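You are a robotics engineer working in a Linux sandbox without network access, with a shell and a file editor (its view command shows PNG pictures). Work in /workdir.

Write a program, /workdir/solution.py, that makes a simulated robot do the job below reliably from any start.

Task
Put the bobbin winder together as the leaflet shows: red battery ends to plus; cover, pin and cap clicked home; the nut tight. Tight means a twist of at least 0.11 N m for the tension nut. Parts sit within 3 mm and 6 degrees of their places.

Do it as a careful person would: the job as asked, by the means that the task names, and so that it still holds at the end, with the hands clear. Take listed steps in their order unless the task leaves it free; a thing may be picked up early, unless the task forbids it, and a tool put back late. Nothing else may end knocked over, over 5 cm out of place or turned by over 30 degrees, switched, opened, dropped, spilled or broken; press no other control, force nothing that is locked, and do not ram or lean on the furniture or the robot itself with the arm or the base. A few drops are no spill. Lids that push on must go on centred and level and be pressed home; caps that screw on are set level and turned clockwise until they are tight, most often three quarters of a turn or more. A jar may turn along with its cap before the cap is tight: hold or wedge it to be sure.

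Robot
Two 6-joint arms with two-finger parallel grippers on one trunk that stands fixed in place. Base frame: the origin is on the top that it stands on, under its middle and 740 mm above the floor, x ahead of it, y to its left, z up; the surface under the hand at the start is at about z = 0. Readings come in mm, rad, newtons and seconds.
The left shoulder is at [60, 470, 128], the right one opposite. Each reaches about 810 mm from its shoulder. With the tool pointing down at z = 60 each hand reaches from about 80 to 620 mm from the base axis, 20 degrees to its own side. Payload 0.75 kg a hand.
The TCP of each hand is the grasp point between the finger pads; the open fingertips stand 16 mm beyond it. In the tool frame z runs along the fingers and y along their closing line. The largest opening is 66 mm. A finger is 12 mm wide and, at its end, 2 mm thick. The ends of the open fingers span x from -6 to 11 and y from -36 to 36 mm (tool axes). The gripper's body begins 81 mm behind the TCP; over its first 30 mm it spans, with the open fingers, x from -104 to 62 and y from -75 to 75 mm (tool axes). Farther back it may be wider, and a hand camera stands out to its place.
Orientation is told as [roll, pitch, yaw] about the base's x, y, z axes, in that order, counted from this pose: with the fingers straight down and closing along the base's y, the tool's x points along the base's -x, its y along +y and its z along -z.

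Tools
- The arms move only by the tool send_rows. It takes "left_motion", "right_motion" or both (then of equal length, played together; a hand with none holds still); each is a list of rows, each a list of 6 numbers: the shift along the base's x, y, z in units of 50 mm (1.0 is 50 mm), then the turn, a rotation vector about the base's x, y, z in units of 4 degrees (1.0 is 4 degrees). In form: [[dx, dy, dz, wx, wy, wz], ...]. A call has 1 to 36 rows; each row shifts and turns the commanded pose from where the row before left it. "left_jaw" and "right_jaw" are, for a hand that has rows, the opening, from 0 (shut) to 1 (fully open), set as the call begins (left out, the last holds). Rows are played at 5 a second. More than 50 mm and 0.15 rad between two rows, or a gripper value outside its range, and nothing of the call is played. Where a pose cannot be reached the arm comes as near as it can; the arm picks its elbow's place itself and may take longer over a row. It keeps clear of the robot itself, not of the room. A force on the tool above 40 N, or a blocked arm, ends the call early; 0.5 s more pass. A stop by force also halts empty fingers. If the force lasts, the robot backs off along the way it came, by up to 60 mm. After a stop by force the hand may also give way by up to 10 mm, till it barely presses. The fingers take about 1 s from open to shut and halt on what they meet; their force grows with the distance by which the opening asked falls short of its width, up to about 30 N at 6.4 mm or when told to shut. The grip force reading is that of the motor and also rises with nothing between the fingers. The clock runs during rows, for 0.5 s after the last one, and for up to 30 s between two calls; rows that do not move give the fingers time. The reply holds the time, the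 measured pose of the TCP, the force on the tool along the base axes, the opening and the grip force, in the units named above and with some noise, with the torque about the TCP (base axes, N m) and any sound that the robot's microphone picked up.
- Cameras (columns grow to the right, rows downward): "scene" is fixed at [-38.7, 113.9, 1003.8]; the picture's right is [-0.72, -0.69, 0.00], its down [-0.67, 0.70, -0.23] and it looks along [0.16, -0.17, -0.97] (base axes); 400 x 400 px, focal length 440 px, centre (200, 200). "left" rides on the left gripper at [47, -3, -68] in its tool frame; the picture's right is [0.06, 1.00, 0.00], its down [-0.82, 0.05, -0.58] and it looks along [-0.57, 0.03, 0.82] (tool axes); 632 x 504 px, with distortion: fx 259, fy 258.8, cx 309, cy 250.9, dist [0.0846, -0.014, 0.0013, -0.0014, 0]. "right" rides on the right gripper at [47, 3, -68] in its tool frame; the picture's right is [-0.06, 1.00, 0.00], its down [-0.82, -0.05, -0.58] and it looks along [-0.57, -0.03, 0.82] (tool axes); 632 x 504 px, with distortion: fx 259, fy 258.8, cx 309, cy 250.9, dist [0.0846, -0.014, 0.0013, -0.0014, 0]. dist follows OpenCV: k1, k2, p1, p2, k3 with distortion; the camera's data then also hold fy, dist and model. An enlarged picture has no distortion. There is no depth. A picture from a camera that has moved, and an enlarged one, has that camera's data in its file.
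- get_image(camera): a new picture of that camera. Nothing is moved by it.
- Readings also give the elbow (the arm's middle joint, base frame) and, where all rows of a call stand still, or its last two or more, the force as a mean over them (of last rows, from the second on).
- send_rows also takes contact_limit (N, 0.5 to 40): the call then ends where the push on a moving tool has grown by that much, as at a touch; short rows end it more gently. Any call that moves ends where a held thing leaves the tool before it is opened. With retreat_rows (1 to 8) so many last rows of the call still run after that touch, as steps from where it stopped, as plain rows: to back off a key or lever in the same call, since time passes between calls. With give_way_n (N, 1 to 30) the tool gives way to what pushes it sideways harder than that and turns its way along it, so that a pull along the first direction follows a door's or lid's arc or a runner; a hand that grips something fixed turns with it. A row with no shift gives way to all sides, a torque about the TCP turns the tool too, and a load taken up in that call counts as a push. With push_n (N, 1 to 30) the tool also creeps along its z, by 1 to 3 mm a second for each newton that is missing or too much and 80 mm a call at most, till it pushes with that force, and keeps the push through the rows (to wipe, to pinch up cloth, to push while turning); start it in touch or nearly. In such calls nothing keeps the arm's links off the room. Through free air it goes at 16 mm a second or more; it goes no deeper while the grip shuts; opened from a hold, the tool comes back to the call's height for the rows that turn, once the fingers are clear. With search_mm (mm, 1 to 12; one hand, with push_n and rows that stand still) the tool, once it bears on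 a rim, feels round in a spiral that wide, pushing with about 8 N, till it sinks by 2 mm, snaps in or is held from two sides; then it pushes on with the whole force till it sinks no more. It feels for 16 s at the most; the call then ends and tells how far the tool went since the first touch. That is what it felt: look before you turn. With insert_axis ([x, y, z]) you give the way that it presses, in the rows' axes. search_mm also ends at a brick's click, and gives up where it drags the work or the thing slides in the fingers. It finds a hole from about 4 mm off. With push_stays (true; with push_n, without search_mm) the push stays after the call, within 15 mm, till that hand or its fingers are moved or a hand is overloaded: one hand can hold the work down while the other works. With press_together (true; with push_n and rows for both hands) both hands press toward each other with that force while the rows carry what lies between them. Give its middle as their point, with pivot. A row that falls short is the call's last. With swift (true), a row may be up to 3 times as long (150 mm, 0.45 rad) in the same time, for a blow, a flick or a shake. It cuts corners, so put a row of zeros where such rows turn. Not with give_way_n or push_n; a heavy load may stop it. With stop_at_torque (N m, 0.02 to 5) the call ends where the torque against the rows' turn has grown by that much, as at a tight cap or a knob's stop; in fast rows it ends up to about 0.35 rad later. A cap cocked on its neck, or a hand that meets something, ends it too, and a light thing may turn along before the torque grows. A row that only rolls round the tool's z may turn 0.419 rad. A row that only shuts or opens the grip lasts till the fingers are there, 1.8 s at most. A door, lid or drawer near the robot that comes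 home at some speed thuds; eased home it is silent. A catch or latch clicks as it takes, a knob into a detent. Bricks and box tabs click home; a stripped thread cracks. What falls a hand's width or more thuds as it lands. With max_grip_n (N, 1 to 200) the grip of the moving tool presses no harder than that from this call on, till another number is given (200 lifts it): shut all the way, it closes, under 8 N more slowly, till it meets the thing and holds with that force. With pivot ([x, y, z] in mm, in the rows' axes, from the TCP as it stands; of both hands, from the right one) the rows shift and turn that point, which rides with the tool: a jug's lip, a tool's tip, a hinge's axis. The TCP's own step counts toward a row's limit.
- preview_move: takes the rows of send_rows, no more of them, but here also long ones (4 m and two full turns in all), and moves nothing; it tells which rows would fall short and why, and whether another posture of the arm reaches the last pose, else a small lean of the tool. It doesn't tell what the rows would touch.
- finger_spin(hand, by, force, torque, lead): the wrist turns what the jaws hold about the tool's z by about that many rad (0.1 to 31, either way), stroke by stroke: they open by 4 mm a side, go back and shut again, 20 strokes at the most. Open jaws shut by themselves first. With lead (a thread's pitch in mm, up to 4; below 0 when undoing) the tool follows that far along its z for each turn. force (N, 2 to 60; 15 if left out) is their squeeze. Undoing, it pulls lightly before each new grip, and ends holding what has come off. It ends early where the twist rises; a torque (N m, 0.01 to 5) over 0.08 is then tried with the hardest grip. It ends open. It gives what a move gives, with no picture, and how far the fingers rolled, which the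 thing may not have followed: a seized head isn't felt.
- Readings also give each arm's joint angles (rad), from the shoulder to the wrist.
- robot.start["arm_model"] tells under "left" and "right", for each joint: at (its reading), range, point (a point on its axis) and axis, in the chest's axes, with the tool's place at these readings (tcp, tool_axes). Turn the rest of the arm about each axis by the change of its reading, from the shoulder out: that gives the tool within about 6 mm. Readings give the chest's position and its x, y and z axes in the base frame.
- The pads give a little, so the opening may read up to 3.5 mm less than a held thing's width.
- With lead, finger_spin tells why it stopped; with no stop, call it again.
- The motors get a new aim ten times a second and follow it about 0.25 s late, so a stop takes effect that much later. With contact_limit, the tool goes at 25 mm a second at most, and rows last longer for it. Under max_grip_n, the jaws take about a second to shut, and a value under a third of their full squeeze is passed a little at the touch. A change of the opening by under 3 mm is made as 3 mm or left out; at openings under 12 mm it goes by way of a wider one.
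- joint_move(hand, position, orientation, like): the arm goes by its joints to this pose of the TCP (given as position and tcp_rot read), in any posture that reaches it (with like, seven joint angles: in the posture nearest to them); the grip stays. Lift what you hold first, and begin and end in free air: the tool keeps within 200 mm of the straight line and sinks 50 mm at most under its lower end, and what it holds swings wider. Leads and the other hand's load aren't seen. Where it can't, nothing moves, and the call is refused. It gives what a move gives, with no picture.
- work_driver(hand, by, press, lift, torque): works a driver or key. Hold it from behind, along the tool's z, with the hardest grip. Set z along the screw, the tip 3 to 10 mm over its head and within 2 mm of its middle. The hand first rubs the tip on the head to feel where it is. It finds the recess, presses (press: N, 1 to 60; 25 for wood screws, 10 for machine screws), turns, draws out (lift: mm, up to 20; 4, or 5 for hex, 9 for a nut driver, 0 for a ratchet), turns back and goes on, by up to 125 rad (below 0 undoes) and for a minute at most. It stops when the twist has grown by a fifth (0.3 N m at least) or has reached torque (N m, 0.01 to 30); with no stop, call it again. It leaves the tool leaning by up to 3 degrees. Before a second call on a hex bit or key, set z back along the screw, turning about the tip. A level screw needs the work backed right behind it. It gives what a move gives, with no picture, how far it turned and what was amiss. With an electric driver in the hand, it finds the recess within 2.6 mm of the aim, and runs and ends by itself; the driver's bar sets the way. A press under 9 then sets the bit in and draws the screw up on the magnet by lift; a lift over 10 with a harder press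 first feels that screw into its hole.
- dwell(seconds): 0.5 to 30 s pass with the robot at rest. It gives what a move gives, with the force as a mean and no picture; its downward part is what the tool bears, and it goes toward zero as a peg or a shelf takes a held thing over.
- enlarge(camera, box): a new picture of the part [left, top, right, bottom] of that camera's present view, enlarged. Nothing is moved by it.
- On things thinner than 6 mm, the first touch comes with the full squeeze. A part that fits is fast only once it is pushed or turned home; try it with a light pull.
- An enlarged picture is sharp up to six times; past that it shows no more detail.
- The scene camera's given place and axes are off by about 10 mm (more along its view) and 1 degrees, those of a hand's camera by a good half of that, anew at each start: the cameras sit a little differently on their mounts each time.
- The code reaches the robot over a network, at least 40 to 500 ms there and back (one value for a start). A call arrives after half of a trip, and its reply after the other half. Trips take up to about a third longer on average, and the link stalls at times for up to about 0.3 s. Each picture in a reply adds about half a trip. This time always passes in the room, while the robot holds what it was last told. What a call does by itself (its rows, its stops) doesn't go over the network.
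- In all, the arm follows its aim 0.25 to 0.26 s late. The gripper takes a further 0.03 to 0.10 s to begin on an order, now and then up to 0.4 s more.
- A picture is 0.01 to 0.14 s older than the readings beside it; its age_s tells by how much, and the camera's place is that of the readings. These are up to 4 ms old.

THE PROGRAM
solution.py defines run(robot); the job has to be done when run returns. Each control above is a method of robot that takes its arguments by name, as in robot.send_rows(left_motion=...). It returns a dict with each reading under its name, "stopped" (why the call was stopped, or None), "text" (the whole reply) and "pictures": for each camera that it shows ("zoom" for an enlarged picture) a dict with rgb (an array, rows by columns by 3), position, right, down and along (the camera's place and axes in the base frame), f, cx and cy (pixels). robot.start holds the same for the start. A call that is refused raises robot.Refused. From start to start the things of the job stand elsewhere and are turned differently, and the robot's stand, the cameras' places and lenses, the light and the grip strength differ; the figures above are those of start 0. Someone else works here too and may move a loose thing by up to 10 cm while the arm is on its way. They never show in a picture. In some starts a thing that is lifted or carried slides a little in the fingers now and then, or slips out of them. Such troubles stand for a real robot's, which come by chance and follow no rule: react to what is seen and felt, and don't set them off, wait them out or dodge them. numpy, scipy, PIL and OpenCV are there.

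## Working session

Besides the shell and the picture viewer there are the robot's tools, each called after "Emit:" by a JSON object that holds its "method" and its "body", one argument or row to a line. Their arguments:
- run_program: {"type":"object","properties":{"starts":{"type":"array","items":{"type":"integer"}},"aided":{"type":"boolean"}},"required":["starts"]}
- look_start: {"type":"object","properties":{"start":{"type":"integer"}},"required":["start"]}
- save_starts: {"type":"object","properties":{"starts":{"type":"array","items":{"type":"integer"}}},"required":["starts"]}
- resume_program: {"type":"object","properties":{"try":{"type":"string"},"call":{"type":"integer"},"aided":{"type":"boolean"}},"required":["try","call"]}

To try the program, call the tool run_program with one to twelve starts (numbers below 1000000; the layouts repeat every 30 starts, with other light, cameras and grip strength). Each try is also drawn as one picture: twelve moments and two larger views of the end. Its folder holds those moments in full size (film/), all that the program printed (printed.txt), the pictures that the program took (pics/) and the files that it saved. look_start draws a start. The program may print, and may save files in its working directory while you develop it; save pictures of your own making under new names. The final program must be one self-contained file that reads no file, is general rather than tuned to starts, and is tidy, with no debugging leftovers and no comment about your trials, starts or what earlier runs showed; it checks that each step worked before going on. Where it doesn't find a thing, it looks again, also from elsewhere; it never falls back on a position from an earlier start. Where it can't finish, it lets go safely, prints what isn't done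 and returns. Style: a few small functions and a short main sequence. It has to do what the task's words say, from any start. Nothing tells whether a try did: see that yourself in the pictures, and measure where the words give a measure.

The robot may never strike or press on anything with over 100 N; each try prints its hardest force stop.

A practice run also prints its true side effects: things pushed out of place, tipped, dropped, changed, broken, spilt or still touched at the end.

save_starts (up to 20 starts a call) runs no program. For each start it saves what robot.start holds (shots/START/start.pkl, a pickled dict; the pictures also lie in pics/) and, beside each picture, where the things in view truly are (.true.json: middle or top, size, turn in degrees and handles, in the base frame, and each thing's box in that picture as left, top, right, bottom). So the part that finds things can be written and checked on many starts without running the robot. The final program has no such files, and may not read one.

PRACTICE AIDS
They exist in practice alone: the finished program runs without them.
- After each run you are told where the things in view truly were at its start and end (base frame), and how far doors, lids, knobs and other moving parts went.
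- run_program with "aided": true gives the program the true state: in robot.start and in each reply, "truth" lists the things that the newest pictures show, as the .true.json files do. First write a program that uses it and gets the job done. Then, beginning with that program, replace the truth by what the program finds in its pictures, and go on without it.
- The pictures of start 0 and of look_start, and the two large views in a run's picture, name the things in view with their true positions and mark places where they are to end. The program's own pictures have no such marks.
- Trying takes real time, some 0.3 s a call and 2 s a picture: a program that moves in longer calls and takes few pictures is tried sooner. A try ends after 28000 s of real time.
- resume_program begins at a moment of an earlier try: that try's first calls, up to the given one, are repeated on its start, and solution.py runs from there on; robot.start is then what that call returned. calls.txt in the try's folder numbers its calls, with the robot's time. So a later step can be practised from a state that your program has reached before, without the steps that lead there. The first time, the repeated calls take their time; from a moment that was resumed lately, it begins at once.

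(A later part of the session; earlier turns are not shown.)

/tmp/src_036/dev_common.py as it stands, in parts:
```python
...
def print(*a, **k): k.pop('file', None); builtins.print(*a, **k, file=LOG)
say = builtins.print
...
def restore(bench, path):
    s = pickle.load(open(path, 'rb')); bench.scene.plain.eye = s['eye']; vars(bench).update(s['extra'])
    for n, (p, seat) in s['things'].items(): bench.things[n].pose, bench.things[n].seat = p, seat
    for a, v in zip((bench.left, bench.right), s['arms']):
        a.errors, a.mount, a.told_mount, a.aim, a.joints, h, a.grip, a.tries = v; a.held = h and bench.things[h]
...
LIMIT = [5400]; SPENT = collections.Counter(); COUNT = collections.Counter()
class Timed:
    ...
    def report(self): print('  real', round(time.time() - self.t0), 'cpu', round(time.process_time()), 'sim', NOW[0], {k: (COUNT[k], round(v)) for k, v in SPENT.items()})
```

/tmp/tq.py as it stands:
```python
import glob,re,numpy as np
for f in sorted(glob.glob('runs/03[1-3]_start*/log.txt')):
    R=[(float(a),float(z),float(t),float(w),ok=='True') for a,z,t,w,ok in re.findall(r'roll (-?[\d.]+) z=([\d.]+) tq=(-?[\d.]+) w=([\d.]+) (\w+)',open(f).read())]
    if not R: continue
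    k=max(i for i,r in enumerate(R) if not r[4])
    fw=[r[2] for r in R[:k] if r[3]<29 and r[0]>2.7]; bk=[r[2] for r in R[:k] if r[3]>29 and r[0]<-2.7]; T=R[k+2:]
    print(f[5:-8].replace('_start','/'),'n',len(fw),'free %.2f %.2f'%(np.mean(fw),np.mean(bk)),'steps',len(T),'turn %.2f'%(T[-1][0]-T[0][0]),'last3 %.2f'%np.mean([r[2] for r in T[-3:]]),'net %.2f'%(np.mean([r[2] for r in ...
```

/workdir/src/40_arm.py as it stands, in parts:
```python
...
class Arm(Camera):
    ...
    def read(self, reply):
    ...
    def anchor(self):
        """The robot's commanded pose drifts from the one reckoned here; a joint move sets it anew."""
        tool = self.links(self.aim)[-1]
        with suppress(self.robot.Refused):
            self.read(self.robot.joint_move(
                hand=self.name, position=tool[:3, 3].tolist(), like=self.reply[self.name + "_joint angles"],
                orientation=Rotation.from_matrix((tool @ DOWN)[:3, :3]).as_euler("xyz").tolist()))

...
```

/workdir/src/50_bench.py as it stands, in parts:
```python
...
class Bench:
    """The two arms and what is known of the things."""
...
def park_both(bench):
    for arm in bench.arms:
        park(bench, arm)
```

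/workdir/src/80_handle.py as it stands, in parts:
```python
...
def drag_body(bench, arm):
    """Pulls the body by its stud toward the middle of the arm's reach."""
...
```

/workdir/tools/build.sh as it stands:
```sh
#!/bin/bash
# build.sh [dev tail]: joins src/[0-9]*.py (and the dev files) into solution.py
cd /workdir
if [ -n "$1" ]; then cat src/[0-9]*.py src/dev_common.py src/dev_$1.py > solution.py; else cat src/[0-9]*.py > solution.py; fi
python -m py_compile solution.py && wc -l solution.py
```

View /workdir/runs/040_start117/film.png

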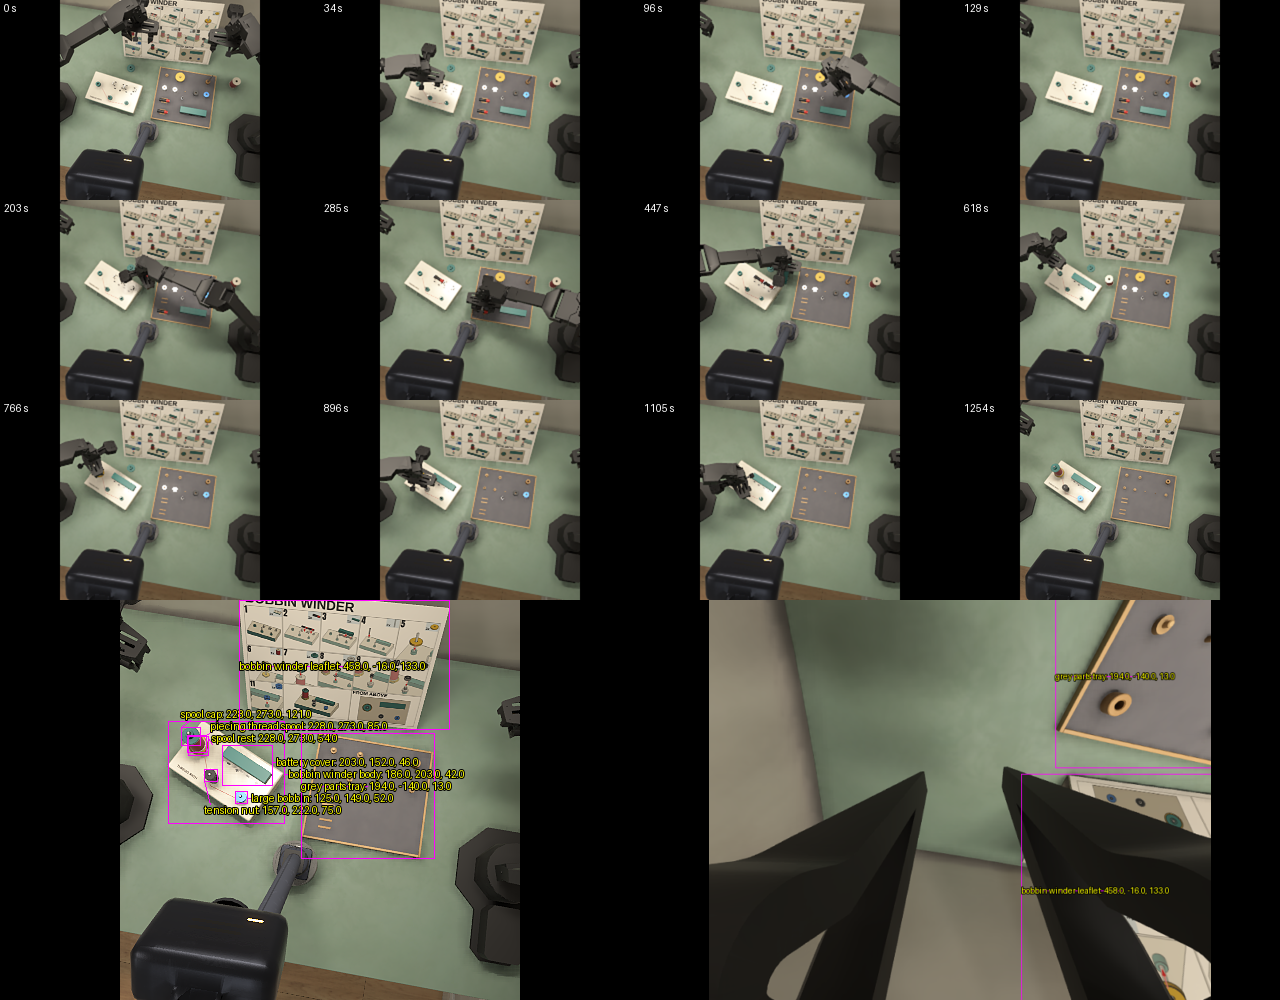

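```bash
cd /workdir && sed -i 's#runs/03\[1-3\]_start#runs/04[0-9]_start#' /tmp/tq.py && python /tmp/tq.py; echo; grep -h -o -i -E "heard[^|]*" runs/040_start*/log.txt runs/040_start*/calls.txt | cut -c1-50 | sed 's/[0-9.]\+/N/g' | sort | uniq -c; ls runs/029_start44 | grep -v -E "^[ft][0-9]" ; grep -n -E "drag_body|search_large" runs/029_start44/log.txt | cut -c1-150; head -5 runs/040_start117/calls.txt; cat src/dev_common.py | cut -c1-220 | head -90
```

```text
040/105 n 7 free 0.00 0.01 steps 9 turn 0.28 last3 0.21 net 0.21
040/107 n 6 free 0.03 0.00 steps 13 turn 0.41 last3 0.24 net 0.21
040/108 n 6 free 0.04 0.01 steps 6 turn 0.16 last3 0.31 net 0.27
040/109 n 6 free 0.05 -0.02 steps 6 turn 0.17 last3 0.23 net 0.19
040/110 n 7 free 0.02 0.00 steps 10 turn 0.31 last3 0.20 net 0.18
040/111 n 6 free 0.03 -0.01 steps 6 turn 0.18 last3 0.28 net 0.25
040/112 n 6 free 0.02 0.00 steps 6 turn 0.18 last3 0.25 net 0.23
040/113 n 7 free 0.03 0.01 steps 7 turn 0.20 last3 0.25 net 0.22
040/114 n 6 free 0.02 0.03 steps 6 turn 0.18 last3 0.24 net 0.22
040/115 n 7 free 0.01 -0.00 steps 6 turn 0.18 last3 0.24 net 0.23
040/117 n 6 free 0.01 0.01 steps 8 turn 0.23 last3 0.20 net 0.20
040/88 n 6 free 0.03 0.01 steps 6 turn 0.17 last3 0.24 net 0.21

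     36 heard: snap']
calls.txt
film
film.png
log.txt
pics
printed.txt
s0087.pkl
s0096.pkl
s0107.pkl
s0118.pkl
s0145.pkl
s0157.pkl
s0167.pkl
s0179.pkl
s0198.pkl
s0214.pkl
s0223.pkl
s0235.pkl
s0246.pkl
s0250.pkl
s0261.pkl
s0277.pkl
s0281.pkl
s0288.pkl
s0301.pkl
s0364.pkl
s0375.pkl
s0387.pkl
s0396.pkl
s0422.pkl
s0434.pkl
s0463.pkl
s0471.pkl
s0503.pkl
s0514.pkl
s0546.pkl
s0558.pkl
s0569.pkl
s0580.pkl
s0612.pkl
s0622.pkl
s0650.pkl
s0659.pkl
s0697.pkl
s0706.pkl
s0733.pkl
s0746.pkl
s0755.pkl
s0766.pkl
s0859.pkl
s0870.pkl
s0879.pkl
s0892.pkl
solution.py
3:search_large scene [('body', [113.0, 200.0, 0.0]), ('tray', [189.0, -154.0, 0.0]), ('leaflet', [457.0, -50.0, 0.0])] t=13 cpu=10 call=11
18:search_large scene [('body', [106.0, 215.0, 0.0]), ('leaflet', [456.0, -28.0, 0.0])] t=109 cpu=25 call=53
83:drag_body left  t=378 cpu=77 call=211
84:search_large scene [('body', [143.0, 210.0, 0.0])] t=383 cpu=81 call=214
116:drag_body left  t=507 cpu=88 call=274
117:search_large scene [('body', [181.0, 209.0, 0.0])] t=512 cpu=92 call=277
1 3.1 s send_rows
2 4.0 s joint_move
3 5.0 s send_rows
4 5.1 s get_image
5 5.3 s enlarge


# ================================================================ dev only
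import pickle, time, sys, traceback, collections, builtins
np.set_printoptions(precision=2, suppress=True, linewidth=200)
SHOT = [0]; NOW = [0]; CALLS = [0]
LOG = open('log.txt', 'w', buffering=1)
def print(*a, **k): k.pop('file', None); builtins.print(*a, **k, file=LOG)
say = builtins.print
def N(v): return '(' + ','.join(f'{x:.1f}'.replace('-0.0', '0').replace('.0', '') for x in v) + ')'
def pack(v): return dict(png=cv2.imencode('.png', v.raw)[1], focal=v.focal, centre=v.centre, dist=v.distortion, eye=v.eye, joints=getattr(v, 'joints', None), screens=[([(p.colour, p.corners) for p in m], pose) for m, pos
def overlay(view, items, label=''):
    im = np.ascontiguousarray(view.raw[..., ::-1]).copy()
    im = (255 * (im / 255.) ** .8).astype(np.uint8)
    for model, pose, col in items:
        rows = outline(view, model, pose, 5)
        P = apply(pose, rows[:, :3]); ok = view.shows(P)
        for u in view.project(P[ok]): cv2.circle(im, tuple(np.round(u * 8).astype(int)), 5, col, -1, cv2.LINE_AA, 3)
    cv2.putText(im, label, (5, 18), 0, .55, (0, 255, 255), 1, cv2.LINE_AA)
    return im
_vi = View.__init__
def vi(self, picture): _vi(self, picture); self.raw = np.asarray(picture['rgb'])
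View.__init__ = vi
FITS = []
_fit = fit
def fit(views, model, guess, doubt, *a, **k):
    r = _fit(views, model, guess, doubt, *a, **k); FITS.append((views, model, guess, r)); return r
_bf = best_fit
def best_fit(view, model, guesses, *a, **k):
    r = _bf(view, model, guesses, *a, **k); FITS.append(([view], model, guesses[0], (*r, None))); return r
def traced(name):
    f = globals()[name]
    def g(*a, **k):
        before = [x.pose for x in a if isinstance(x, Thing)] or [a[0].body.pose if isinstance(a[0], Bench) else None]; FITS.clear(); t = time.process_time()
        cam = [x for x in a if isinstance(x, Camera)]; cam = cam[0] if cam else a[0].scene; held = cam.held
        try: return f(*a, **k)
        finally: log_fit(a, before, cam, held)
    def log_fit(a, before, cam, held):
        if FITS:
            views, model, guess, (pose, q, H) = FITS[-1]
            th = [x for x in a if isinstance(x, Thing)]
            th = th[0].name if th else held.name if name == 'measure_held' else ''
            if name in ('measure', 'measure_body'): guess = before[0]
            SHOT[0] += 1; d = change(np.eye(4), inv(guess) @ pose); d[3:] /= DEG
            print(f'  [{SHOT[0]:03d}] {name} {cam.name[0]} {th} q={q:.2f} s={share_shown(views[-1], model, pose):.1f} at {N(pose[:3, 3])} tilt {np.degrees(np.arccos(min(1, pose[2, 2]))):.1f} d={N(d)}')
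            pickle.dump(dict(kind=name, thing=th, arm=cam.name, views=[pack(v) for v in views], guess=guess, pose=pose, q=q, tool=getattr(cam, 'pose', None), before=before, marks=[(t.name, t.pose) for t in a[0].things.va
            cv2.imwrite(f'f{SHOT[0]:03d}.jpg', overlay(views[-1], [(model, pose, (255, 0, 255))], f'{SHOT[0]} {name} {th} {q:.2f}'))
    globals()[name] = g
for n in ('calibrate_camera', 'calibrate_scene', 'sight', 'measure', 'measure_held', 'measure_body', 'measure_post'): traced(n)
_snap = snap; TILE = [0]
def snap(bench, camera, thing, around=None):
    v = _snap(bench, camera, thing, around)
    if thing is None:
        TILE[0] += 1; pickle.dump(dict(view=pack(v), around=around, cam=camera.name, marks=[(t.name, t.pose) for t in bench.things.values()]), open(f't{TILE[0]:03d}.pkl', 'wb'))
    return v
def noted(name, show=lambda a, r: ''):
    f = globals()[name]
    def g(*a, **k):
        r = f(*a, **k); print(f'{name}', *[x.name for x in a if isinstance(x, (Thing, Camera))], show(a, r), f't={NOW[0]:.0f} cpu={time.process_time():.0f} call={CALLS[0]}'); return r
    globals()[name] = g
def where(ths): return [(t.name, None if t.pose is None else t.pose[:3, 3].round().tolist()) for t in ths]
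noted('search_large', lambda a, r: where(a[2])); noted('search_small', lambda a, r: where(a[2])); noted('calibrate_arms', lambda a, r: (r, round(calibrate_joints(a[0]), 1) if a[0].sightings else 0))
noted('set_down'); noted('drag_body'); noted('install'); noted('survey')
_take = take
def take(bench, thing, plan):
    if plan.approach is not None: print('take', 'fit' if plan.fitting else 'relay', plan.arm.name, thing.name, round(plan.cost, 1), 'lean', round(np.degrees(np.arccos(min(1, -(thing.pose @ plan.approach)[2, 2])))), f't={
    return _take(bench, thing, plan)
_read = Arm.read
def read(self, reply):
    _read(self, reply); NOW[0] = reply['time_s']
    extra = [l for l in reply.get('text', '').split('\n') if not l.startswith(('left', 'right', 'chest', 'time_s', 'stops so far')) or 'short' in l]
    if extra and reply is not self.robot.start: print('    !', self.name[0], round(reply['time_s']), CALLS[0], extra)
Arm.read = read
NAMES = {'body': 'winder body', 'tray': 'tray', 'leaflet': 'leaflet', 'cover': 'cover', 'spool': 'thread', 'cap': 'cap', 'spring': 'spring', 'nut': 'nut', 'rest': 'rest', 'pin': 'pin', 'bobbin': 'large bobbin'}
def truth_of(robot, name, k=0):
    t = [t for t in robot.start.get('truth', []) if name in t['name']]
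    return t[k] if len(t) > k else None
def compare(bench, robot):
    o = []
    for n, tn in NAMES.items():
        t, th = truth_of(robot, tn), bench.things[n]
        if th.pose is None: o.append(f'{n} LOST')
        elif t:
            d = apply(th.pose, (0, 0, th.height / 2)) - t['centre'] - (*(bench.tray.pose[:2, 3] - truth_of(robot, 'tray')['centre'][:2]), 0)
            if norm(d) > 9: o.append(f'{n} {d.round()}')
    return o
def state(bench):
    return dict(things={n: (t.pose, t.seat) for n, t in bench.things.items()}, eye=bench.scene.plain.eye, extra={k: v for k, v in vars(bench).items() if isinstance(v, (np.ndarray, int, float))},
                arms=[(a.errors, a.mount, a.told_mount, a.aim, a.joints, a.held and a.held.name, a.grip, a.tries) for a in (bench.left, bench.right)])
def checkpoint(bench): pickle.dump(state(bench), open(f's{CALLS[0]:04d}.pkl', 'wb'))
```

```bash
cd /workdir && cat src/dev_t7.py src/dev_full.py; sed -n 90,170p src/dev_common.py | cut -c1-220; ls runs/040_start117/s0*.pkl | head -4
```

```text
def survey(bench):
    restore(bench, '/workdir/runs/036_start96/s0822.pkl')
    for arm in bench.arms:
        arm.read(bench.scene.robot.start); arm.aim = arm.joints; arm.anchor()
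    bench.things['second disc'].missed.append(shift(300, 20, 100))
_run = run
LIMIT[0] = 900
def run(robot):
    robot = Timed(robot)
    robot.start = dict(robot.start, pictures={c: robot.get_image(camera=c)['pictures'][c] for c in ('scene', 'left', 'right')})
    try: _run(robot)
    except Exception as e:
        print(traceback.format_exc()); say('failed', repr(e))
    robot.report()

_run = run
def run(robot):
    robot = Timed(robot)
    try: _run(robot)
    except Exception as e:
        print(traceback.format_exc()); say('failed', repr(e))
    robot.report()
def checkpoint(bench): pickle.dump(state(bench), open(f's{CALLS[0]:04d}.pkl', 'wb'))
def restore(bench, path):
    s = pickle.load(open(path, 'rb')); bench.scene.plain.eye = s['eye']; vars(bench).update(s['extra'])
    for n, (p, seat) in s['things'].items(): bench.things[n].pose, bench.things[n].seat = p, seat
    for a, v in zip((bench.left, bench.right), s['arms']):
        a.errors, a.mount, a.told_mount, a.aim, a.joints, h, a.grip, a.tries = v; a.held = h and bench.things[h]
def saving(name):
    f = globals()[name]
    def g(bench, *a, **k): checkpoint(bench); print(f'-- {name}', *[x.name for x in a if isinstance(x, Thing)], 'call', CALLS[0], f't={NOW[0]:.0f}'); return f(bench, *a, **k)
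    globals()[name] = g
for n in ('advance',): saving(n)
_lower = Arm.lower
def lower(self, goal, point, *a, **k):
    log = []; mv = self.send
    def m(*b, **c): mv(*b, **c); log.append(np.r_[change(goal @ shift(*point), self.pose @ shift(*point))[:3], self.load])
    self.send = m
    try: r = _lower(self, goal, point, *a, **k)
    finally:
        del self.send
        print('    lower', self.name[0], ' '.join(f'({l[0]:.1f},{l[1]:.1f},{l[2]:.1f}|{l[3]:.0f})' for l in log))
    return r
Arm.lower = lower
_press = Arm.press
def press(self, goal, point, *a, **k):
    mv = self.send
    def m(*b, **c): mv(*b, **c); print('    press', change(goal @ shift(*point), self.pose @ shift(*point))[:3], self.reply[self.name + '_force'])
    self.send = m
    try: return _press(self, goal, point, *a, **k)
    finally: del self.send
Arm.press = press
_roll = Arm.roll
def roll(self, angle, *a, **k):
    r = _roll(self, angle, *a, **k); print(f'    roll {self.joints[5]:.2f} z={(self.pose @ self.grip)[2, 3]:.1f} tq={self.torque:.2f} w={self.width}', r); return r
Arm.roll = roll
_gr = gripped
def gripped(arm):
    print('    width', arm.width, arm.held.width, arm.reply[arm.name + '_grip_force']); return _gr(arm)
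_Si = Setback.__init__
SAID = []
def si(self, *a):
    _Si(self, *a); print('SETBACK', *a)
    if a not in SAID[-2:] and 'was stopped' not in a[0]: say(f'{NOW[0]:.0f}s c{CALLS[0]}', *a)
    SAID.append(a)
Setback.__init__ = si
LIMIT = [5400]; SPENT = collections.Counter(); COUNT = collections.Counter()
class Timed:
    def __init__(self, robot): self._r = robot; self.t0 = time.time()
    def __getattr__(self, n):
        f = getattr(self._r, n)
        if n in ('start', 'Refused'): return f
        def g(**k):
            t = time.time(); CALLS[0] += 1
            if t - self.t0 > LIMIT[0]: raise TimeoutError
            try: return f(**k)
            finally: SPENT[n] += time.time() - t; COUNT[n] += 1
        return g
    def report(self): print('  real', round(time.time() - self.t0), 'cpu', round(time.process_time()), 'sim', NOW[0], {k: (COUNT[k], round(v)) for k, v in SPENT.items()})
runs/040_start117/s0087.pkl
runs/040_start117/s0103.pkl
runs/040_start117/s0112.pkl
runs/040_start117/s0121.pkl
```

```bash
cd /workdir && cp -r src /tmp/src_040 && cat > src/dev_t8.py <<'EOF'
LIMIT[0] = 500
def run(robot):
    robot = Timed(robot)
    robot.start = dict(robot.start, pictures={c: robot.get_image(camera=c)['pictures'][c] for c in ('scene', 'left', 'right')})
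    bench = Bench(robot)
    try:
        restore(bench, '/workdir/runs/040_start117/s0103.pkl')
        for arm in bench.arms:
            arm.read(bench.scene.robot.start); arm.aim = arm.joints; arm.anchor()
        drag_body(bench, bench.left)
        park_both(bench)
    except Exception as e:
        print(traceback.format_exc()); say('failed', repr(e))
    robot.report()
EOF
tools/build.sh t8
```

```text
1877 solution.py
```

Emit:
{"method": "resume_program", "body": {
  "try": "040_start117",
  "call": 103,
  "aided": false
}}

```text
start 117: the program ran to its end; ended at 205 s after 20 calls; force stops 0; side effects: none; picture: runs/041_start117/film.png
truly, at the start (base frame, mm): bobbin winder body middle [154.0, 189.0, 42.0], turned -98.0 degrees; battery middle [159.0, -50.0, 15.0], turned 133.0 degrees; battery middle [104.0, -50.0, 15.0], turned 133.0 degrees; spool rest middle [284.0, -105.0, 19.0], turned -90.0 degrees; piecing thread spool middle [297.0, -364.0, 28.0], turned 128.0 degrees; tension disc middle [219.0, -40.0, 18.0], turned -90.0 degrees; tension disc middle [219.0, -90.0, 18.0], turned -90.0 degrees; large bobbin middle [219.0, -240.0, 20.0], turned -90.0 degrees; battery cover middle [129.0, -190.0, 18.0], turned -90.0 degrees; spool pin middle [284.0, -240.0, 57.0], turned -90.0 degrees; spool cap middle [293.0, 141.0, 8.0], turned 136.0 degrees; tension nut middle [219.0, -190.0, 16.0], turned -90.0 degrees; bobbin winder leaflet middle [458.0, -16.0, 133.0], turned -86.0 degrees; grey parts tray middle [194.0, -140.0, 13.0], turned -90.0 degrees
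truly, at the end (base frame, mm): bobbin winder body middle [212.0, 225.0, 42.0], turned -125.0 degrees; battery middle [159.0, -50.0, 15.0], turned 133.0 degrees; battery middle [104.0, -50.0, 15.0], turned 133.0 degrees; spool rest middle [284.0, -105.0, 19.0], turned -90.0 degrees; piecing thread spool middle [297.0, -364.0, 28.0], turned 128.0 degrees; tension disc middle [219.0, -40.0, 18.0], turned -90.0 degrees; tension disc middle [219.0, -90.0, 18.0], turned -90.0 degrees; tension spring middle [183.0, -131.0, 15.0], turned -11.0 degrees; large bobbin middle [219.0, -240.0, 20.0], turned -90.0 degrees; battery cover middle [129.0, -190.0, 18.0], turned -90.0 degrees; spool pin middle [284.0, -240.0, 57.0], turned -90.0 degrees; spool cap middle [293.0, 141.0, 8.0], turned 136.0 degrees; tension nut middle [219.0, -190.0, 16.0], turned -90.0 degrees; grey parts tray middle [194.0, -140.0, 13.0], turned -90.0 degrees; bobbin winder leaflet middle [458.0, -16.0, 133.0], turned -86.0 degrees
```

```bash
cd /workdir && tools/build.sh full && df -h /workdir | tail -1 && du -sh runs
```

```text
1871 solution.py
/dev/vda        252G   21G   61G  26% /
20G	runs
```

Emit:
{"method": "run_program", "body": {
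  "starts": [119,120,121,122,123,124,125,126,127,128,129,130],
  "aided": false
}}

```text
start 119: the program ran to its end; ended at 1633 s after 783 calls; force stops 0; side effects: none; picture: runs/042_start119/film.png
truly, at the start (base frame, mm): bobbin winder body middle [162.0, 147.0, 42.0], turned 75.0 degrees; battery middle [158.0, -111.0, 15.0], turned 172.0 degrees; battery middle [103.0, -113.0, 15.0], turned 172.0 degrees; spool rest middle [285.0, -161.0, 19.0], turned -88.0 degrees; piecing thread spool middle [306.0, 91.0, 28.0], turned 63.0 degrees; tension disc middle [218.0, -98.0, 18.0], turned -88.0 degrees; tension disc middle [220.0, -148.0, 18.0], turned -88.0 degrees; large bobbin middle [226.0, -298.0, 20.0], turned -88.0 degrees; battery cover middle [134.0, -252.0, 18.0], turned -88.0 degrees; spool pin middle [291.0, -295.0, 57.0], turned -88.0 degrees; spool cap middle [286.0, -65.0, 19.0], turned 85.0 degrees; tension nut middle [243.0, -231.0, 16.0], turned 53.0 degrees; grey parts tray middle [197.0, -199.0, 13.0], turned -88.0 degrees; bobbin winder leaflet middle [478.0, -67.0, 133.0], turned -93.0 degrees
truly, at the end (base frame, mm): bobbin winder body middle [162.0, 150.0, 42.0], turned 76.0 degrees; spool rest middle [132.0, 75.0, 54.0], turned -119.0 degrees; piecing thread spool middle [132.0, 75.0, 85.0], turned 18.0 degrees; tension disc middle [193.0, 137.0, 48.0], turned -86.0 degrees; tension disc middle [193.0, 137.0, 52.0], turned -176.0 degrees; large bobbin middle [213.0, 215.0, 52.0], turned -179.0 degrees; battery cover middle [137.0, 198.0, 46.0], turned 76.0 degrees; spool cap middle [133.0, 75.0, 121.0], turned -45.0 degrees; tension nut middle [194.0, 137.0, 75.0], turned 89.0 degrees; grey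 parts tray middle [197.0, -197.0, 13.0], turned -87.0 degrees; bobbin winder leaflet middle [478.0, -67.0, 133.0], turned -93.0 degrees
494s c226 the cover has moved

start 120: the program ran to its end; ended at 1631 s after 864 calls; force stops 0; side effects: none; picture: runs/042_start120/film.png
truly, at the start (base frame, mm): bobbin winder body middle [186.0, 194.0, 42.0], turned 137.0 degrees; battery middle [159.0, -50.0, 15.0], turned 116.0 degrees; battery middle [104.0, -50.0, 15.0], turned 116.0 degrees; spool rest middle [284.0, -105.0, 19.0], turned -90.0 degrees; piecing thread spool middle [358.0, -262.0, 28.0], turned 8.0 degrees; tension disc middle [219.0, -40.0, 18.0], turned -90.0 degrees; tension disc middle [219.0, -90.0, 18.0], turned -90.0 degrees; tension spring middle [169.0, -177.0, 15.0], turned 57.0 degrees; large bobbin middle [219.0, -240.0, 20.0], turned -90.0 degrees; battery cover middle [129.0, -190.0, 18.0], turned -90.0 degrees; spool pin middle [284.0, -240.0, 57.0], turned -90.0 degrees; spool cap middle [112.0, -300.0, 13.0], turned -151.0 degrees; tension nut middle [219.0, -190.0, 16.0], turned -90.0 degrees; bobbin winder leaflet middle [451.0, 4.0, 133.0], turned -92.0 degrees; grey parts tray middle [194.0, -140.0, 13.0], turned -90.0 degrees
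truly, at the end (base frame, mm): bobbin winder body middle [187.0, 195.0, 42.0], turned 137.0 degrees; spool rest middle [239.0, 132.0, 54.0], turned 77.0 degrees; piecing thread spool middle [239.0, 132.0, 85.0], turned -121.0 degrees; tension disc middle [214.0, 216.0, 48.0], turned -28.0 degrees; tension disc middle [214.0, 216.0, 52.0], turned 2.0 degrees; large bobbin middle [155.0, 271.0, 52.0], turned 92.0 degrees; battery cover middle [133.0, 196.0, 46.0], turned 137.0 degrees; spool cap middle [239.0, 132.0, 121.0], turned 80.0 degrees; tension nut middle [214.0, 216.0, 75.0], turned 132.0 degrees; grey parts tray middle [194.0, -140.0, 13.0], turned -90.0 degrees; bobbin winder leaflet middle [451.0, 4.0, 133.0], turned -92.0 degrees

start 121: the program ran to its end; ended at 1350 s after 870 calls; force stops 0; side effects: none; picture: runs/042_start121/film.png
truly, at the start (base frame, mm): bobbin winder body middle [270.0, 117.0, 42.0], turned -158.0 degrees; battery middle [209.0, -150.0, 15.0], turned 148.0 degrees; battery middle [154.0, -150.0, 15.0], turned 148.0 degrees; spool rest middle [334.0, -205.0, 19.0], turned -90.0 degrees; piecing thread spool middle [8.0, -218.0, 28.0], turned -25.0 degrees; tension disc middle [269.0, -140.0, 18.0], turned -90.0 degrees; tension disc middle [269.0, -190.0, 18.0], turned -90.0 degrees; tension spring middle [249.0, -234.0, 15.0], turned 111.0 degrees; large bobbin middle [269.0, -340.0, 20.0], turned -90.0 degrees; battery cover middle [180.0, -257.0, 18.0], turned 72.0 degrees; spool pin middle [334.0, -340.0, 57.0], turned -90.0 degrees; spool cap middle [146.0, -50.0, 8.0], turned 91.0 degrees; tension nut middle [269.0, -290.0, 16.0], turned -90.0 degrees; grey parts tray middle [244.0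, -240.0, 13.0], turned -90.0 degrees; bobbin winder leaflet middle [528.0, -61.0, 133.0], turned -92.0 degrees
truly, at the end (base frame, mm): bobbin winder body middle [270.0, 118.0, 42.0], turned -158.0 degrees; spool rest middle [348.0, 138.0, 54.0], turned 142.0 degrees; piecing thread spool middle [348.0, 138.0, 85.0], turned -32.0 degrees; tension disc middle [262.0, 151.0, 48.0], turned -68.0 degrees; tension disc middle [262.0, 151.0, 52.0], turned -83.0 degrees; large bobbin middle [188.0, 122.0, 52.0], turned -8.0 degrees; battery cover middle [246.0, 69.0, 46.0], turned -158.0 degrees; spool pin middle [348.0, 138.0, 85.0], turned -66.0 degrees; spool cap middle [348.0, 138.0, 121.0], turned 53.0 degrees; tension nut middle [262.0, 151.0, 75.0], turned -89.0 degrees; grey parts tray middle [244.0, -240.0, 13.0], turned -90.0 degrees; bobbin winder leaflet middle [528.0, -61.0, 133.0], turned -92.0 degrees

start 122: the program ran to its end; ended at 1446 s after 885 calls; force stops 0; side effects: none; picture: runs/042_start122/film.png
truly, at the start (base frame, mm): bobbin winder body middle [256.0, 173.0, 42.0], turned -70.0 degrees; battery middle [228.0, -56.0, 15.0], turned 126.0 degrees; battery middle [174.0, -61.0, 15.0], turned 126.0 degrees; spool rest middle [358.0, -99.0, 19.0], turned -85.0 degrees; piecing thread spool middle [543.0, -290.0, 28.0], turned 107.0 degrees; tension disc middle [287.0, -40.0, 18.0], turned -85.0 degrees; tension disc middle [292.0, -90.0, 18.0], turned -85.0 degrees; tension spring middle [311.0, -192.0, 15.0], turned -75.0 degrees; large bobbin middle [306.0, -239.0, 20.0], turned -85.0 degrees; battery cover middle [213.0, -221.0, 18.0], turned 96.0 degrees; spool pin middle [371.0, -233.0, 57.0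], turned -85.0 degrees; spool cap middle [119.0, -151.0, 8.0], turned -49.0 degrees; tension nut middle [252.0, -170.0, 16.0], turned -90.0 degrees; grey parts tray middle [272.0, -142.0, 13.0], turned -85.0 degrees; bobbin winder leaflet middle [557.0, 0.0, 133.0], turned -84.0 degrees
truly, at the end (base frame, mm): bobbin winder body middle [254.0, 174.0, 42.0], turned -71.0 degrees; spool rest middle [238.0, 252.0, 54.0], turned -71.0 degrees; piecing thread spool middle [238.0, 253.0, 85.0], turned -86.0 degrees; tension disc middle [221.0, 168.0, 48.0], turned -161.0 degrees; tension disc middle [221.0, 168.0, 52.0], turned -54.0 degrees; tension spring middle [221.0, 168.0, 61.0], turned -58.0 degrees; large bobbin middle [247.0, 92.0, 52.0], turned 52.0 degrees; battery cover middle [302.0, 148.0, 46.0], turned 109.0 degrees; spool cap middle [237.0, 253.0, 121.0], turned -56.0 degrees; tension nut middle [221.0, 167.0, 75.0], turned 163.0 degrees; grey parts tray middle [271.0, -141.0, 13.0], turned -84.0 degrees
234s c127 the first battery has slipped out
554s c325 the spool is not where it was

start 123: the program ran to its end; ended at 1244 s after 799 calls; force stops 0; side effects: none; picture: runs/042_start123/film.png
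truly, at the start (base frame, mm): bobbin winder body middle [157.0, 205.0, 42.0], turned -63.0 degrees; battery middle [159.0, -50.0, 15.0], turned 157.0 degrees; battery middle [104.0, -50.0, 15.0], turned 157.0 degrees; spool rest middle [284.0, -105.0, 19.0], turned -90.0 degrees; piecing thread spool middle [390.0, -204.0, 28.0], turned -165.0 degrees; tension disc middle [219.0, -40.0, 18.0], turned -90.0 degrees; tension disc middle [219.0, -90.0, 18.0], turned -90.0 degrees; tension spring middle [174.0, -128.0, 15.0], turned -122.0 degrees; large bobbin middle [219.0, -240.0, 20.0], turned -90.0 degrees; battery cover middle [129.0, -190.0, 18.0], turned -90.0 degrees; spool pin middle [284.0, -240.0, 57.0], turned -90.0 degrees; spool cap middle [257.0, -21.0, 18.0], turned -179.0 degrees; tension nut middle [175.0, -191.0, 16.0], turned 70.0 degrees; bobbin winder leaflet middle [448.0, 69.0, 133.0], turned -91.0 degrees; grey parts tray middle [194.0, -140.0, 13.0], turned -90.0 degrees
truly, at the end (base frame, mm): bobbin winder body middle [192.0, 211.0, 42.0], turned -56.0 degrees; spool rest middle [155.0, 282.0, 54.0], turned -106.0 degrees; piecing thread spool middle [155.0, 282.0, 85.0], turned 78.0 degrees; tension disc middle [161.0, 196.0, 52.0], turned 64.0 degrees; large bobbin middle [206.0, 130.0, 52.0], turned -86.0 degrees; battery cover middle [245.0, 198.0, 46.0], turned -56.0 degrees; spool cap middle [155.0, 282.0, 121.0], turned 109.0 degrees; tension nut middle [161.0, 196.0, 75.0], turned 70.0 degrees; grey parts tray middle [193.0, -140.0, 13.0], turned -90.0 degrees; bobbin winder leaflet middle [448.0, 69.0, 133.0], turned -91.0 degrees

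start 124: the program ran to its end; ended at 2012 s after 1138 calls; force stops 0; side effects: none; picture: runs/042_start124/film.png
truly, at the start (base frame, mm): bobbin winder body middle [224.0, 136.0, 42.0], turned 20.0 degrees; battery middle [159.0, -100.0, 15.0], turned 136.0 degrees; battery middle [104.0, -100.0, 15.0], turned 136.0 degrees; spool rest middle [284.0, -155.0, 19.0], turned -90.0 degrees; piecing thread spool middle [213.0, -432.0, 28.0], turned -29.0 degrees; tension disc middle [219.0, -90.0, 18.0], turned -90.0 degrees; tension disc middle [219.0, -140.0, 18.0], turned -90.0 degrees; tension spring middle [169.0, -247.0, 15.0], turned 5.0 degrees; large bobbin middle [219.0, -290.0, 20.0], turned -90.0 degrees; battery cover middle [129.0, -240.0, 18.0], turned -90.0 degrees; spool pin middle [284.0, -290.0, 57.0], turned -90.0 degrees; spool cap middle [271.0, -250.0, 16.0], turned -165.0 degrees; tension nut middle [209.0, -206.0, 16.0], turned 135.0 degrees; grey parts tray middle [194.0, -190.0, 13.0], turned -90.0 degrees; bobbin winder leaflet middle [482.0, -17.0, 133.0], turned -90.0 degrees
truly, at the end (base frame, mm): bobbin winder body middle [222.0, 137.0, 42.0], turned 19.0 degrees; spool rest middle [142.0, 120.0, 54.0], turned -132.0 degrees; piecing thread spool middle [143.0, 120.0, 85.0], turned -130.0 degrees; tension disc middle [228.0, 104.0, 48.0], turned 49.0 degrees; tension disc middle [228.0, 104.0, 52.0], turned 153.0 degrees; tension spring middle [227.0, 104.0, 61.0], turned -129.0 degrees; large bobbin middle [304.0, 129.0, 52.0], turned 138.0 degrees; battery cover middle [248.0, 184.0, 46.0], turned 19.0 degrees; spool cap middle [143.0, 121.0, 121.0], turned 127.0 degrees; tension nut middle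 [228.0, 103.0, 75.0], turned -121.0 degrees; grey parts tray middle [194.0, -188.0, 13.0], turned -90.0 degrees; bobbin winder leaflet middle [482.0, -17.0, 133.0], turned -90.0 degrees
699s c384 the spool has moved
1189s c679 the spool does not go into its seat

start 125: the program ran to its end; ended at 1263 s after 751 calls; force stops 0; side effects: none; picture: runs/042_start125/film.png
truly, at the start (base frame, mm): bobbin winder body middle [305.0, 211.0, 42.0], turned -90.0 degrees; battery middle [275.0, -47.0, 15.0], turned 144.0 degrees; battery middle [221.0, -36.0, 15.0], turned 144.0 degrees; spool rest middle [387.0, -125.0, 19.0], turned -101.0 degrees; piecing thread spool middle [373.0, -194.0, 36.0], turned -101.0 degrees; tension disc middle [336.0, -48.0, 18.0], turned -101.0 degrees; tension disc middle [326.0, -98.0, 18.0], turned -101.0 degrees; tension spring middle [257.0, -172.0, 15.0], turned 110.0 degrees; large bobbin middle [297.0, -245.0, 20.0], turned -101.0 degrees; battery cover middle [218.0, -178.0, 18.0], turned -101.0 degrees; spool pin middle [360.0, -257.0, 57.0], turned -101.0 degrees; spool cap middle [423.0, -7.0, 14.0], turned -128.0 degrees; tension nut middle [307.0, -196.0, 16.0], turned -101.0 degrees; grey parts tray middle [292.0, -142.0, 13.0], turned -101.0 degrees; bobbin winder leaflet middle [580.0, 75.0, 133.0], turned -90.0 degrees
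truly, at the end (base frame, mm): bobbin winder body middle [304.0, 211.0, 42.0], turned -90.0 degrees; spool rest middle [314.0, 290.0, 54.0], turned 15.0 degrees; piecing thread spool middle [314.0, 290.0, 85.0], turned -42.0 degrees; tension disc middle [270.0, 215.0, 48.0], turned -75.0 degrees; tension disc middle [270.0, 216.0, 52.0], turned 0.0 degrees; tension spring middle [270.0, 215.0, 61.0], turned -137.0 degrees; large bobbin middle [270.0, 136.0, 52.0], turned -75.0 degrees; battery cover middle [340.0, 171.0, 46.0], turned 90.0 degrees; spool cap middle [314.0, 290.0, 121.0], turned -98.0 degrees; tension nut middle [270.0, 216.0, 75.0], turned -38.0 degrees; grey parts tray middle [292.0, -142.0, 13.0], turned -101.0 degrees; bobbin winder leaflet middle [580.0, 75.0, 133.0], turned -90.0 degrees

start 126: the program ran to its end; ended at 1450 s after 1010 calls; force stops 0; side effects: none; picture: runs/042_start126/film.png
truly, at the start (base frame, mm): bobbin winder body middle [227.0, 104.0, 42.0], turned -93.0 degrees; battery middle [247.0, -112.0, 15.0], turned 122.0 degrees; battery middle [192.0, -115.0, 15.0], turned 122.0 degrees; spool rest middle [374.0, -162.0, 19.0], turned -88.0 degrees; piecing thread spool middle [377.0, -16.0, 28.0], turned 121.0 degrees; tension disc middle [306.0, -100.0, 18.0], turned -88.0 degrees; tension disc middle [308.0, -150.0, 18.0], turned -88.0 degrees; tension spring middle [276.0, -239.0, 15.0], turned 2.0 degrees; large bobbin middle [314.0, -300.0, 20.0], turned -88.0 degrees; battery cover middle [209.0, -271.0, 18.0], turned -111.0 degrees; spool pin middle [379.0, -297.0, 57.0], turned -88.0 degrees; spool cap middle [464.0, -326.0, 8.0], turned -8.0 degrees; tension nut middle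 [312.0, -250.0, 16.0], turned -88.0 degrees; grey parts tray middle [285.0, -201.0, 13.0], turned -88.0 degrees; bobbin winder leaflet middle [544.0, -34.0, 133.0], turned -92.0 degrees
truly, at the end (base frame, mm): bobbin winder body middle [225.0, 103.0, 42.0], turned -94.0 degrees; spool rest middle [242.0, 182.0, 54.0], turned -64.0 degrees; piecing thread spool middle [241.0, 182.0, 85.0], turned 117.0 degrees; large bobbin middle [186.0, 31.0, 52.0], turned 146.0 degrees; battery cover middle [258.0, 60.0, 46.0], turned 86.0 degrees; spool cap middle [241.0, 182.0, 121.0], turned 148.0 degrees; tension nut middle [192.0, 110.0, 75.0], turned 1.0 degrees; grey parts tray middle [285.0, -201.0, 13.0], turned -88.0 degrees; bobbin winder leaflet middle [544.0, -34.0, 133.0], turned -92.0 degrees
961s c663 the spring is not where it was

start 127: the program ran to its end; ended at 1811 s after 949 calls; force stops 0; side effects: none; picture: runs/042_start127/film.png
truly, at the start (base frame, mm): bobbin winder body middle [145.0, 189.0, 42.0], turned -93.0 degrees; battery middle [159.0, -50.0, 15.0], turned 130.0 degrees; battery middle [104.0, -50.0, 15.0], turned 130.0 degrees; spool rest middle [284.0, -105.0, 19.0], turned -90.0 degrees; piecing thread spool middle [371.0, -292.0, 28.0], turned -48.0 degrees; tension disc middle [219.0, -40.0, 18.0], turned -90.0 degrees; tension disc middle [219.0, -90.0, 18.0], turned -90.0 degrees; tension spring middle [170.0, -165.0, 15.0], turned -174.0 degrees; large bobbin middle [219.0, -240.0, 20.0], turned -90.0 degrees; battery cover middle [129.0, -190.0, 18.0], turned -90.0 degrees; spool pin middle [284.0, -240.0, 57.0], turned -90.0 degrees; spool cap middle [300.0, 118.0, 8.0], turned -2.0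 degrees; tension nut middle [219.0, -190.0, 16.0], turned -90.0 degrees; bobbin winder leaflet middle [443.0, -25.0, 133.0], turned -91.0 degrees; grey parts tray middle [194.0, -140.0, 13.0], turned -90.0 degrees
truly, at the end (base frame, mm): bobbin winder body middle [193.0, 198.0, 42.0], turned -98.0 degrees; spool rest middle [215.0, 275.0, 54.0], turned -83.0 degrees; piecing thread spool middle [214.0, 276.0, 85.0], turned -85.0 degrees; tension disc middle [160.0, 207.0, 48.0], turned -98.0 degrees; tension disc middle [159.0, 208.0, 52.0], turned 22.0 degrees; tension spring middle [159.0, 208.0, 61.0], turned 129.0 degrees; large bobbin middle [148.0, 128.0, 52.0], turned 7.0 degrees; battery cover middle [223.0, 153.0, 46.0], turned -98.0 degrees; spool cap middle [214.0, 276.0, 121.0], turned 81.0 degrees; tension nut middle [160.0, 208.0, 75.0], turned -108.0 degrees; grey parts tray middle [194.0, -140.0, 13.0], turned -90.0 degrees; bobbin winder leaflet middle [443.0, -25.0, 133.0], turned -91.0 degrees

start 128: the program ran to its end; ended at 1364 s after 820 calls; force stops 0; side effects: none; picture: runs/042_start128/film.png
truly, at the start (base frame, mm): bobbin winder body middle [190.0, 206.0, 42.0], turned 74.0 degrees; battery middle [159.0, -50.0, 15.0], turned 162.0 degrees; battery middle [104.0, -50.0, 15.0], turned 162.0 degrees; spool rest middle [284.0, -105.0, 19.0], turned -90.0 degrees; piecing thread spool middle [424.0, -248.0, 28.0], turned -14.0 degrees; tension disc middle [219.0, -40.0, 18.0], turned -90.0 degrees; tension disc middle [219.0, -90.0, 18.0], turned -90.0 degrees; large bobbin middle [219.0, -240.0, 20.0], turned -90.0 degrees; battery cover middle [129.0, -190.0, 18.0], turned -90.0 degrees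; spool pin middle [284.0, -240.0, 57.0], turned -90.0 degrees; spool cap middle [270.0, -13.0, 18.0], turned 109.0 degrees; tension nut middle [192.0, -194.0, 16.0], turned 137.0 degrees; bobbin winder leaflet middle [482.0, 49.0, 133.0], turned -92.0 degrees; grey parts tray middle [194.0, -140.0, 13.0], turned -90.0 degrees
truly, at the end (base frame, mm): bobbin winder body middle [190.0, 207.0, 42.0], turned 74.0 degrees; spool rest middle [159.0, 133.0, 54.0], turned -106.0 degrees; piecing thread spool middle [159.0, 133.0, 85.0], turned 14.0 degrees; tension disc middle [222.0, 193.0, 48.0], turned -91.0 degrees; tension disc middle [222.0, 194.0, 52.0], turned -60.0 degrees; tension spring middle [221.0, 194.0, 61.0], turned 55.0 degrees; large bobbin middle [243.0, 270.0, 52.0], turned 177.0 degrees; spool cap middle [159.0, 133.0, 121.0], turned 78.0 degrees; tension nut middle [221.0, 193.0, 75.0], turned 50.0 degrees; grey parts tray middle [194.0, -140.0, 13.0], turned -90.0 degrees; bobbin winder leaflet middle [482.0, 49.0, 133.0], turned -92.0 degrees

start 129: the program ran to its end; ended at 1175 s after 762 calls; force stops 0; side effects: none; picture: runs/042_start129/film.png
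truly, at the start (base frame, mm): bobbin winder body middle [160.0, 220.0, 42.0], turned -109.0 degrees; battery middle [159.0, -50.0, 15.0], turned 157.0 degrees; battery middle [104.0, -50.0, 15.0], turned 157.0 degrees; spool rest middle [284.0, -105.0, 19.0], turned -90.0 degrees; piecing thread spool middle [344.0, -103.0, 28.0], turned -13.0 degrees; tension disc middle [219.0, -40.0, 18.0], turned -90.0 degrees; tension disc middle [219.0, -90.0, 18.0], turned -90.0 degrees; large bobbin middle [219.0, -240.0, 20.0], turned -90.0 degrees; battery cover middle [129.0, -190.0, 18.0], turned -90.0 degrees; spool pin middle [284.0, -240.0, 57.0], turned -90.0 degrees; spool cap middle [313.0, 10.0, 15.0], turned -158.0 degrees; tension nut middle [208.0, -193.0, 16.0], turned -34.0 degrees; bobbin winder leaflet middle [479.0, 20.0, 133.0], turned -90.0 degrees; grey parts tray middle [194.0, -140.0, 13.0], turned -90.0 degrees
truly, at the end (base frame, mm): bobbin winder body middle [158.0, 222.0, 42.0], turned -110.0 degrees; spool rest middle [195.0, 294.0, 54.0], turned 99.0 degrees; piecing thread spool middle [195.0, 294.0, 85.0], turned -168.0 degrees; tension disc middle [128.0, 238.0, 48.0], turned -95.0 degrees; tension disc middle [128.0, 238.0, 52.0], turned 40.0 degrees; tension spring middle [128.0, 239.0, 61.0], turned 10.0 degrees; large bobbin middle [101.0, 163.0, 52.0], turned 160.0 degrees; battery cover middle [179.0, 172.0, 46.0], turned 70.0 degrees; spool cap middle [195.0, 294.0, 121.0], turned -175.0 degrees; tension nut middle [128.0, 238.0, 75.0], turned -51.0 degrees; grey parts tray middle [194.0, -139.0, 13.0], turned -90.0 degrees; bobbin winder leaflet middle [479.0, 20.0, 133.0], turned -90.0 degrees
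559s c342 the rest has slipped out

start 130: the program ran to its end; ended at 1178 s after 777 calls; force stops 0; side effects: none; picture: runs/042_start130/film.png
truly, at the start (base frame, mm): bobbin winder body middle [253.0, 168.0, 42.0], turned 40.0 degrees; battery middle [259.0, -50.0, 15.0], turned 140.0 degrees; battery middle [204.0, -50.0, 15.0], turned 140.0 degrees; spool rest middle [384.0, -105.0, 19.0], turned -90.0 degrees; piecing thread spool middle [483.0, -273.0, 28.0], turned 76.0 degrees; tension disc middle [319.0, -40.0, 18.0], turned -90.0 degrees; tension disc middle [319.0, -90.0, 18.0], turned -90.0 degrees; tension spring middle [339.0, -152.0, 15.0], turned -113.0 degrees; large bobbin middle [319.0, -240.0, 20.0], turned -90.0 degrees; battery cover middle [229.0, -190.0, 18.0], turned -90.0 degrees; spool pin middle [384.0, -240.0, 57.0], turned -90.0 degrees; spool cap middle [445.0, -200.0, 13.0], turned 105.0 degrees; tension nut middle [319.0, -190.0, 16.0], turned -90.0 degrees; bobbin winder leaflet middle [581.0, 48.0, 133.0], turned -89.0 degrees; grey parts tray middle [294.0, -140.0, 13.0], turned -90.0 degrees
truly, at the end (base frame, mm): bobbin winder body middle [253.0, 168.0, 42.0], turned 40.0 degrees; spool rest middle [186.0, 124.0, 54.0], turned -110.0 degrees; piecing thread spool middle [185.0, 124.0, 85.0], turned -140.0 degrees; large bobbin middle [332.0, 189.0, 52.0], turned -155.0 degrees; battery cover middle [261.0, 221.0, 46.0], turned 40.0 degrees; spool cap middle [185.0, 124.0, 121.0], turned -37.0 degrees; tension nut middle [271.0, 139.0, 75.0], turned 95.0 degrees; grey parts tray middle [294.0, -139.0, 13.0], turned -90.0 degrees; bobbin winder leaflet middle [581.0, 48.0, 133.0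], turned -89.0 degrees
```

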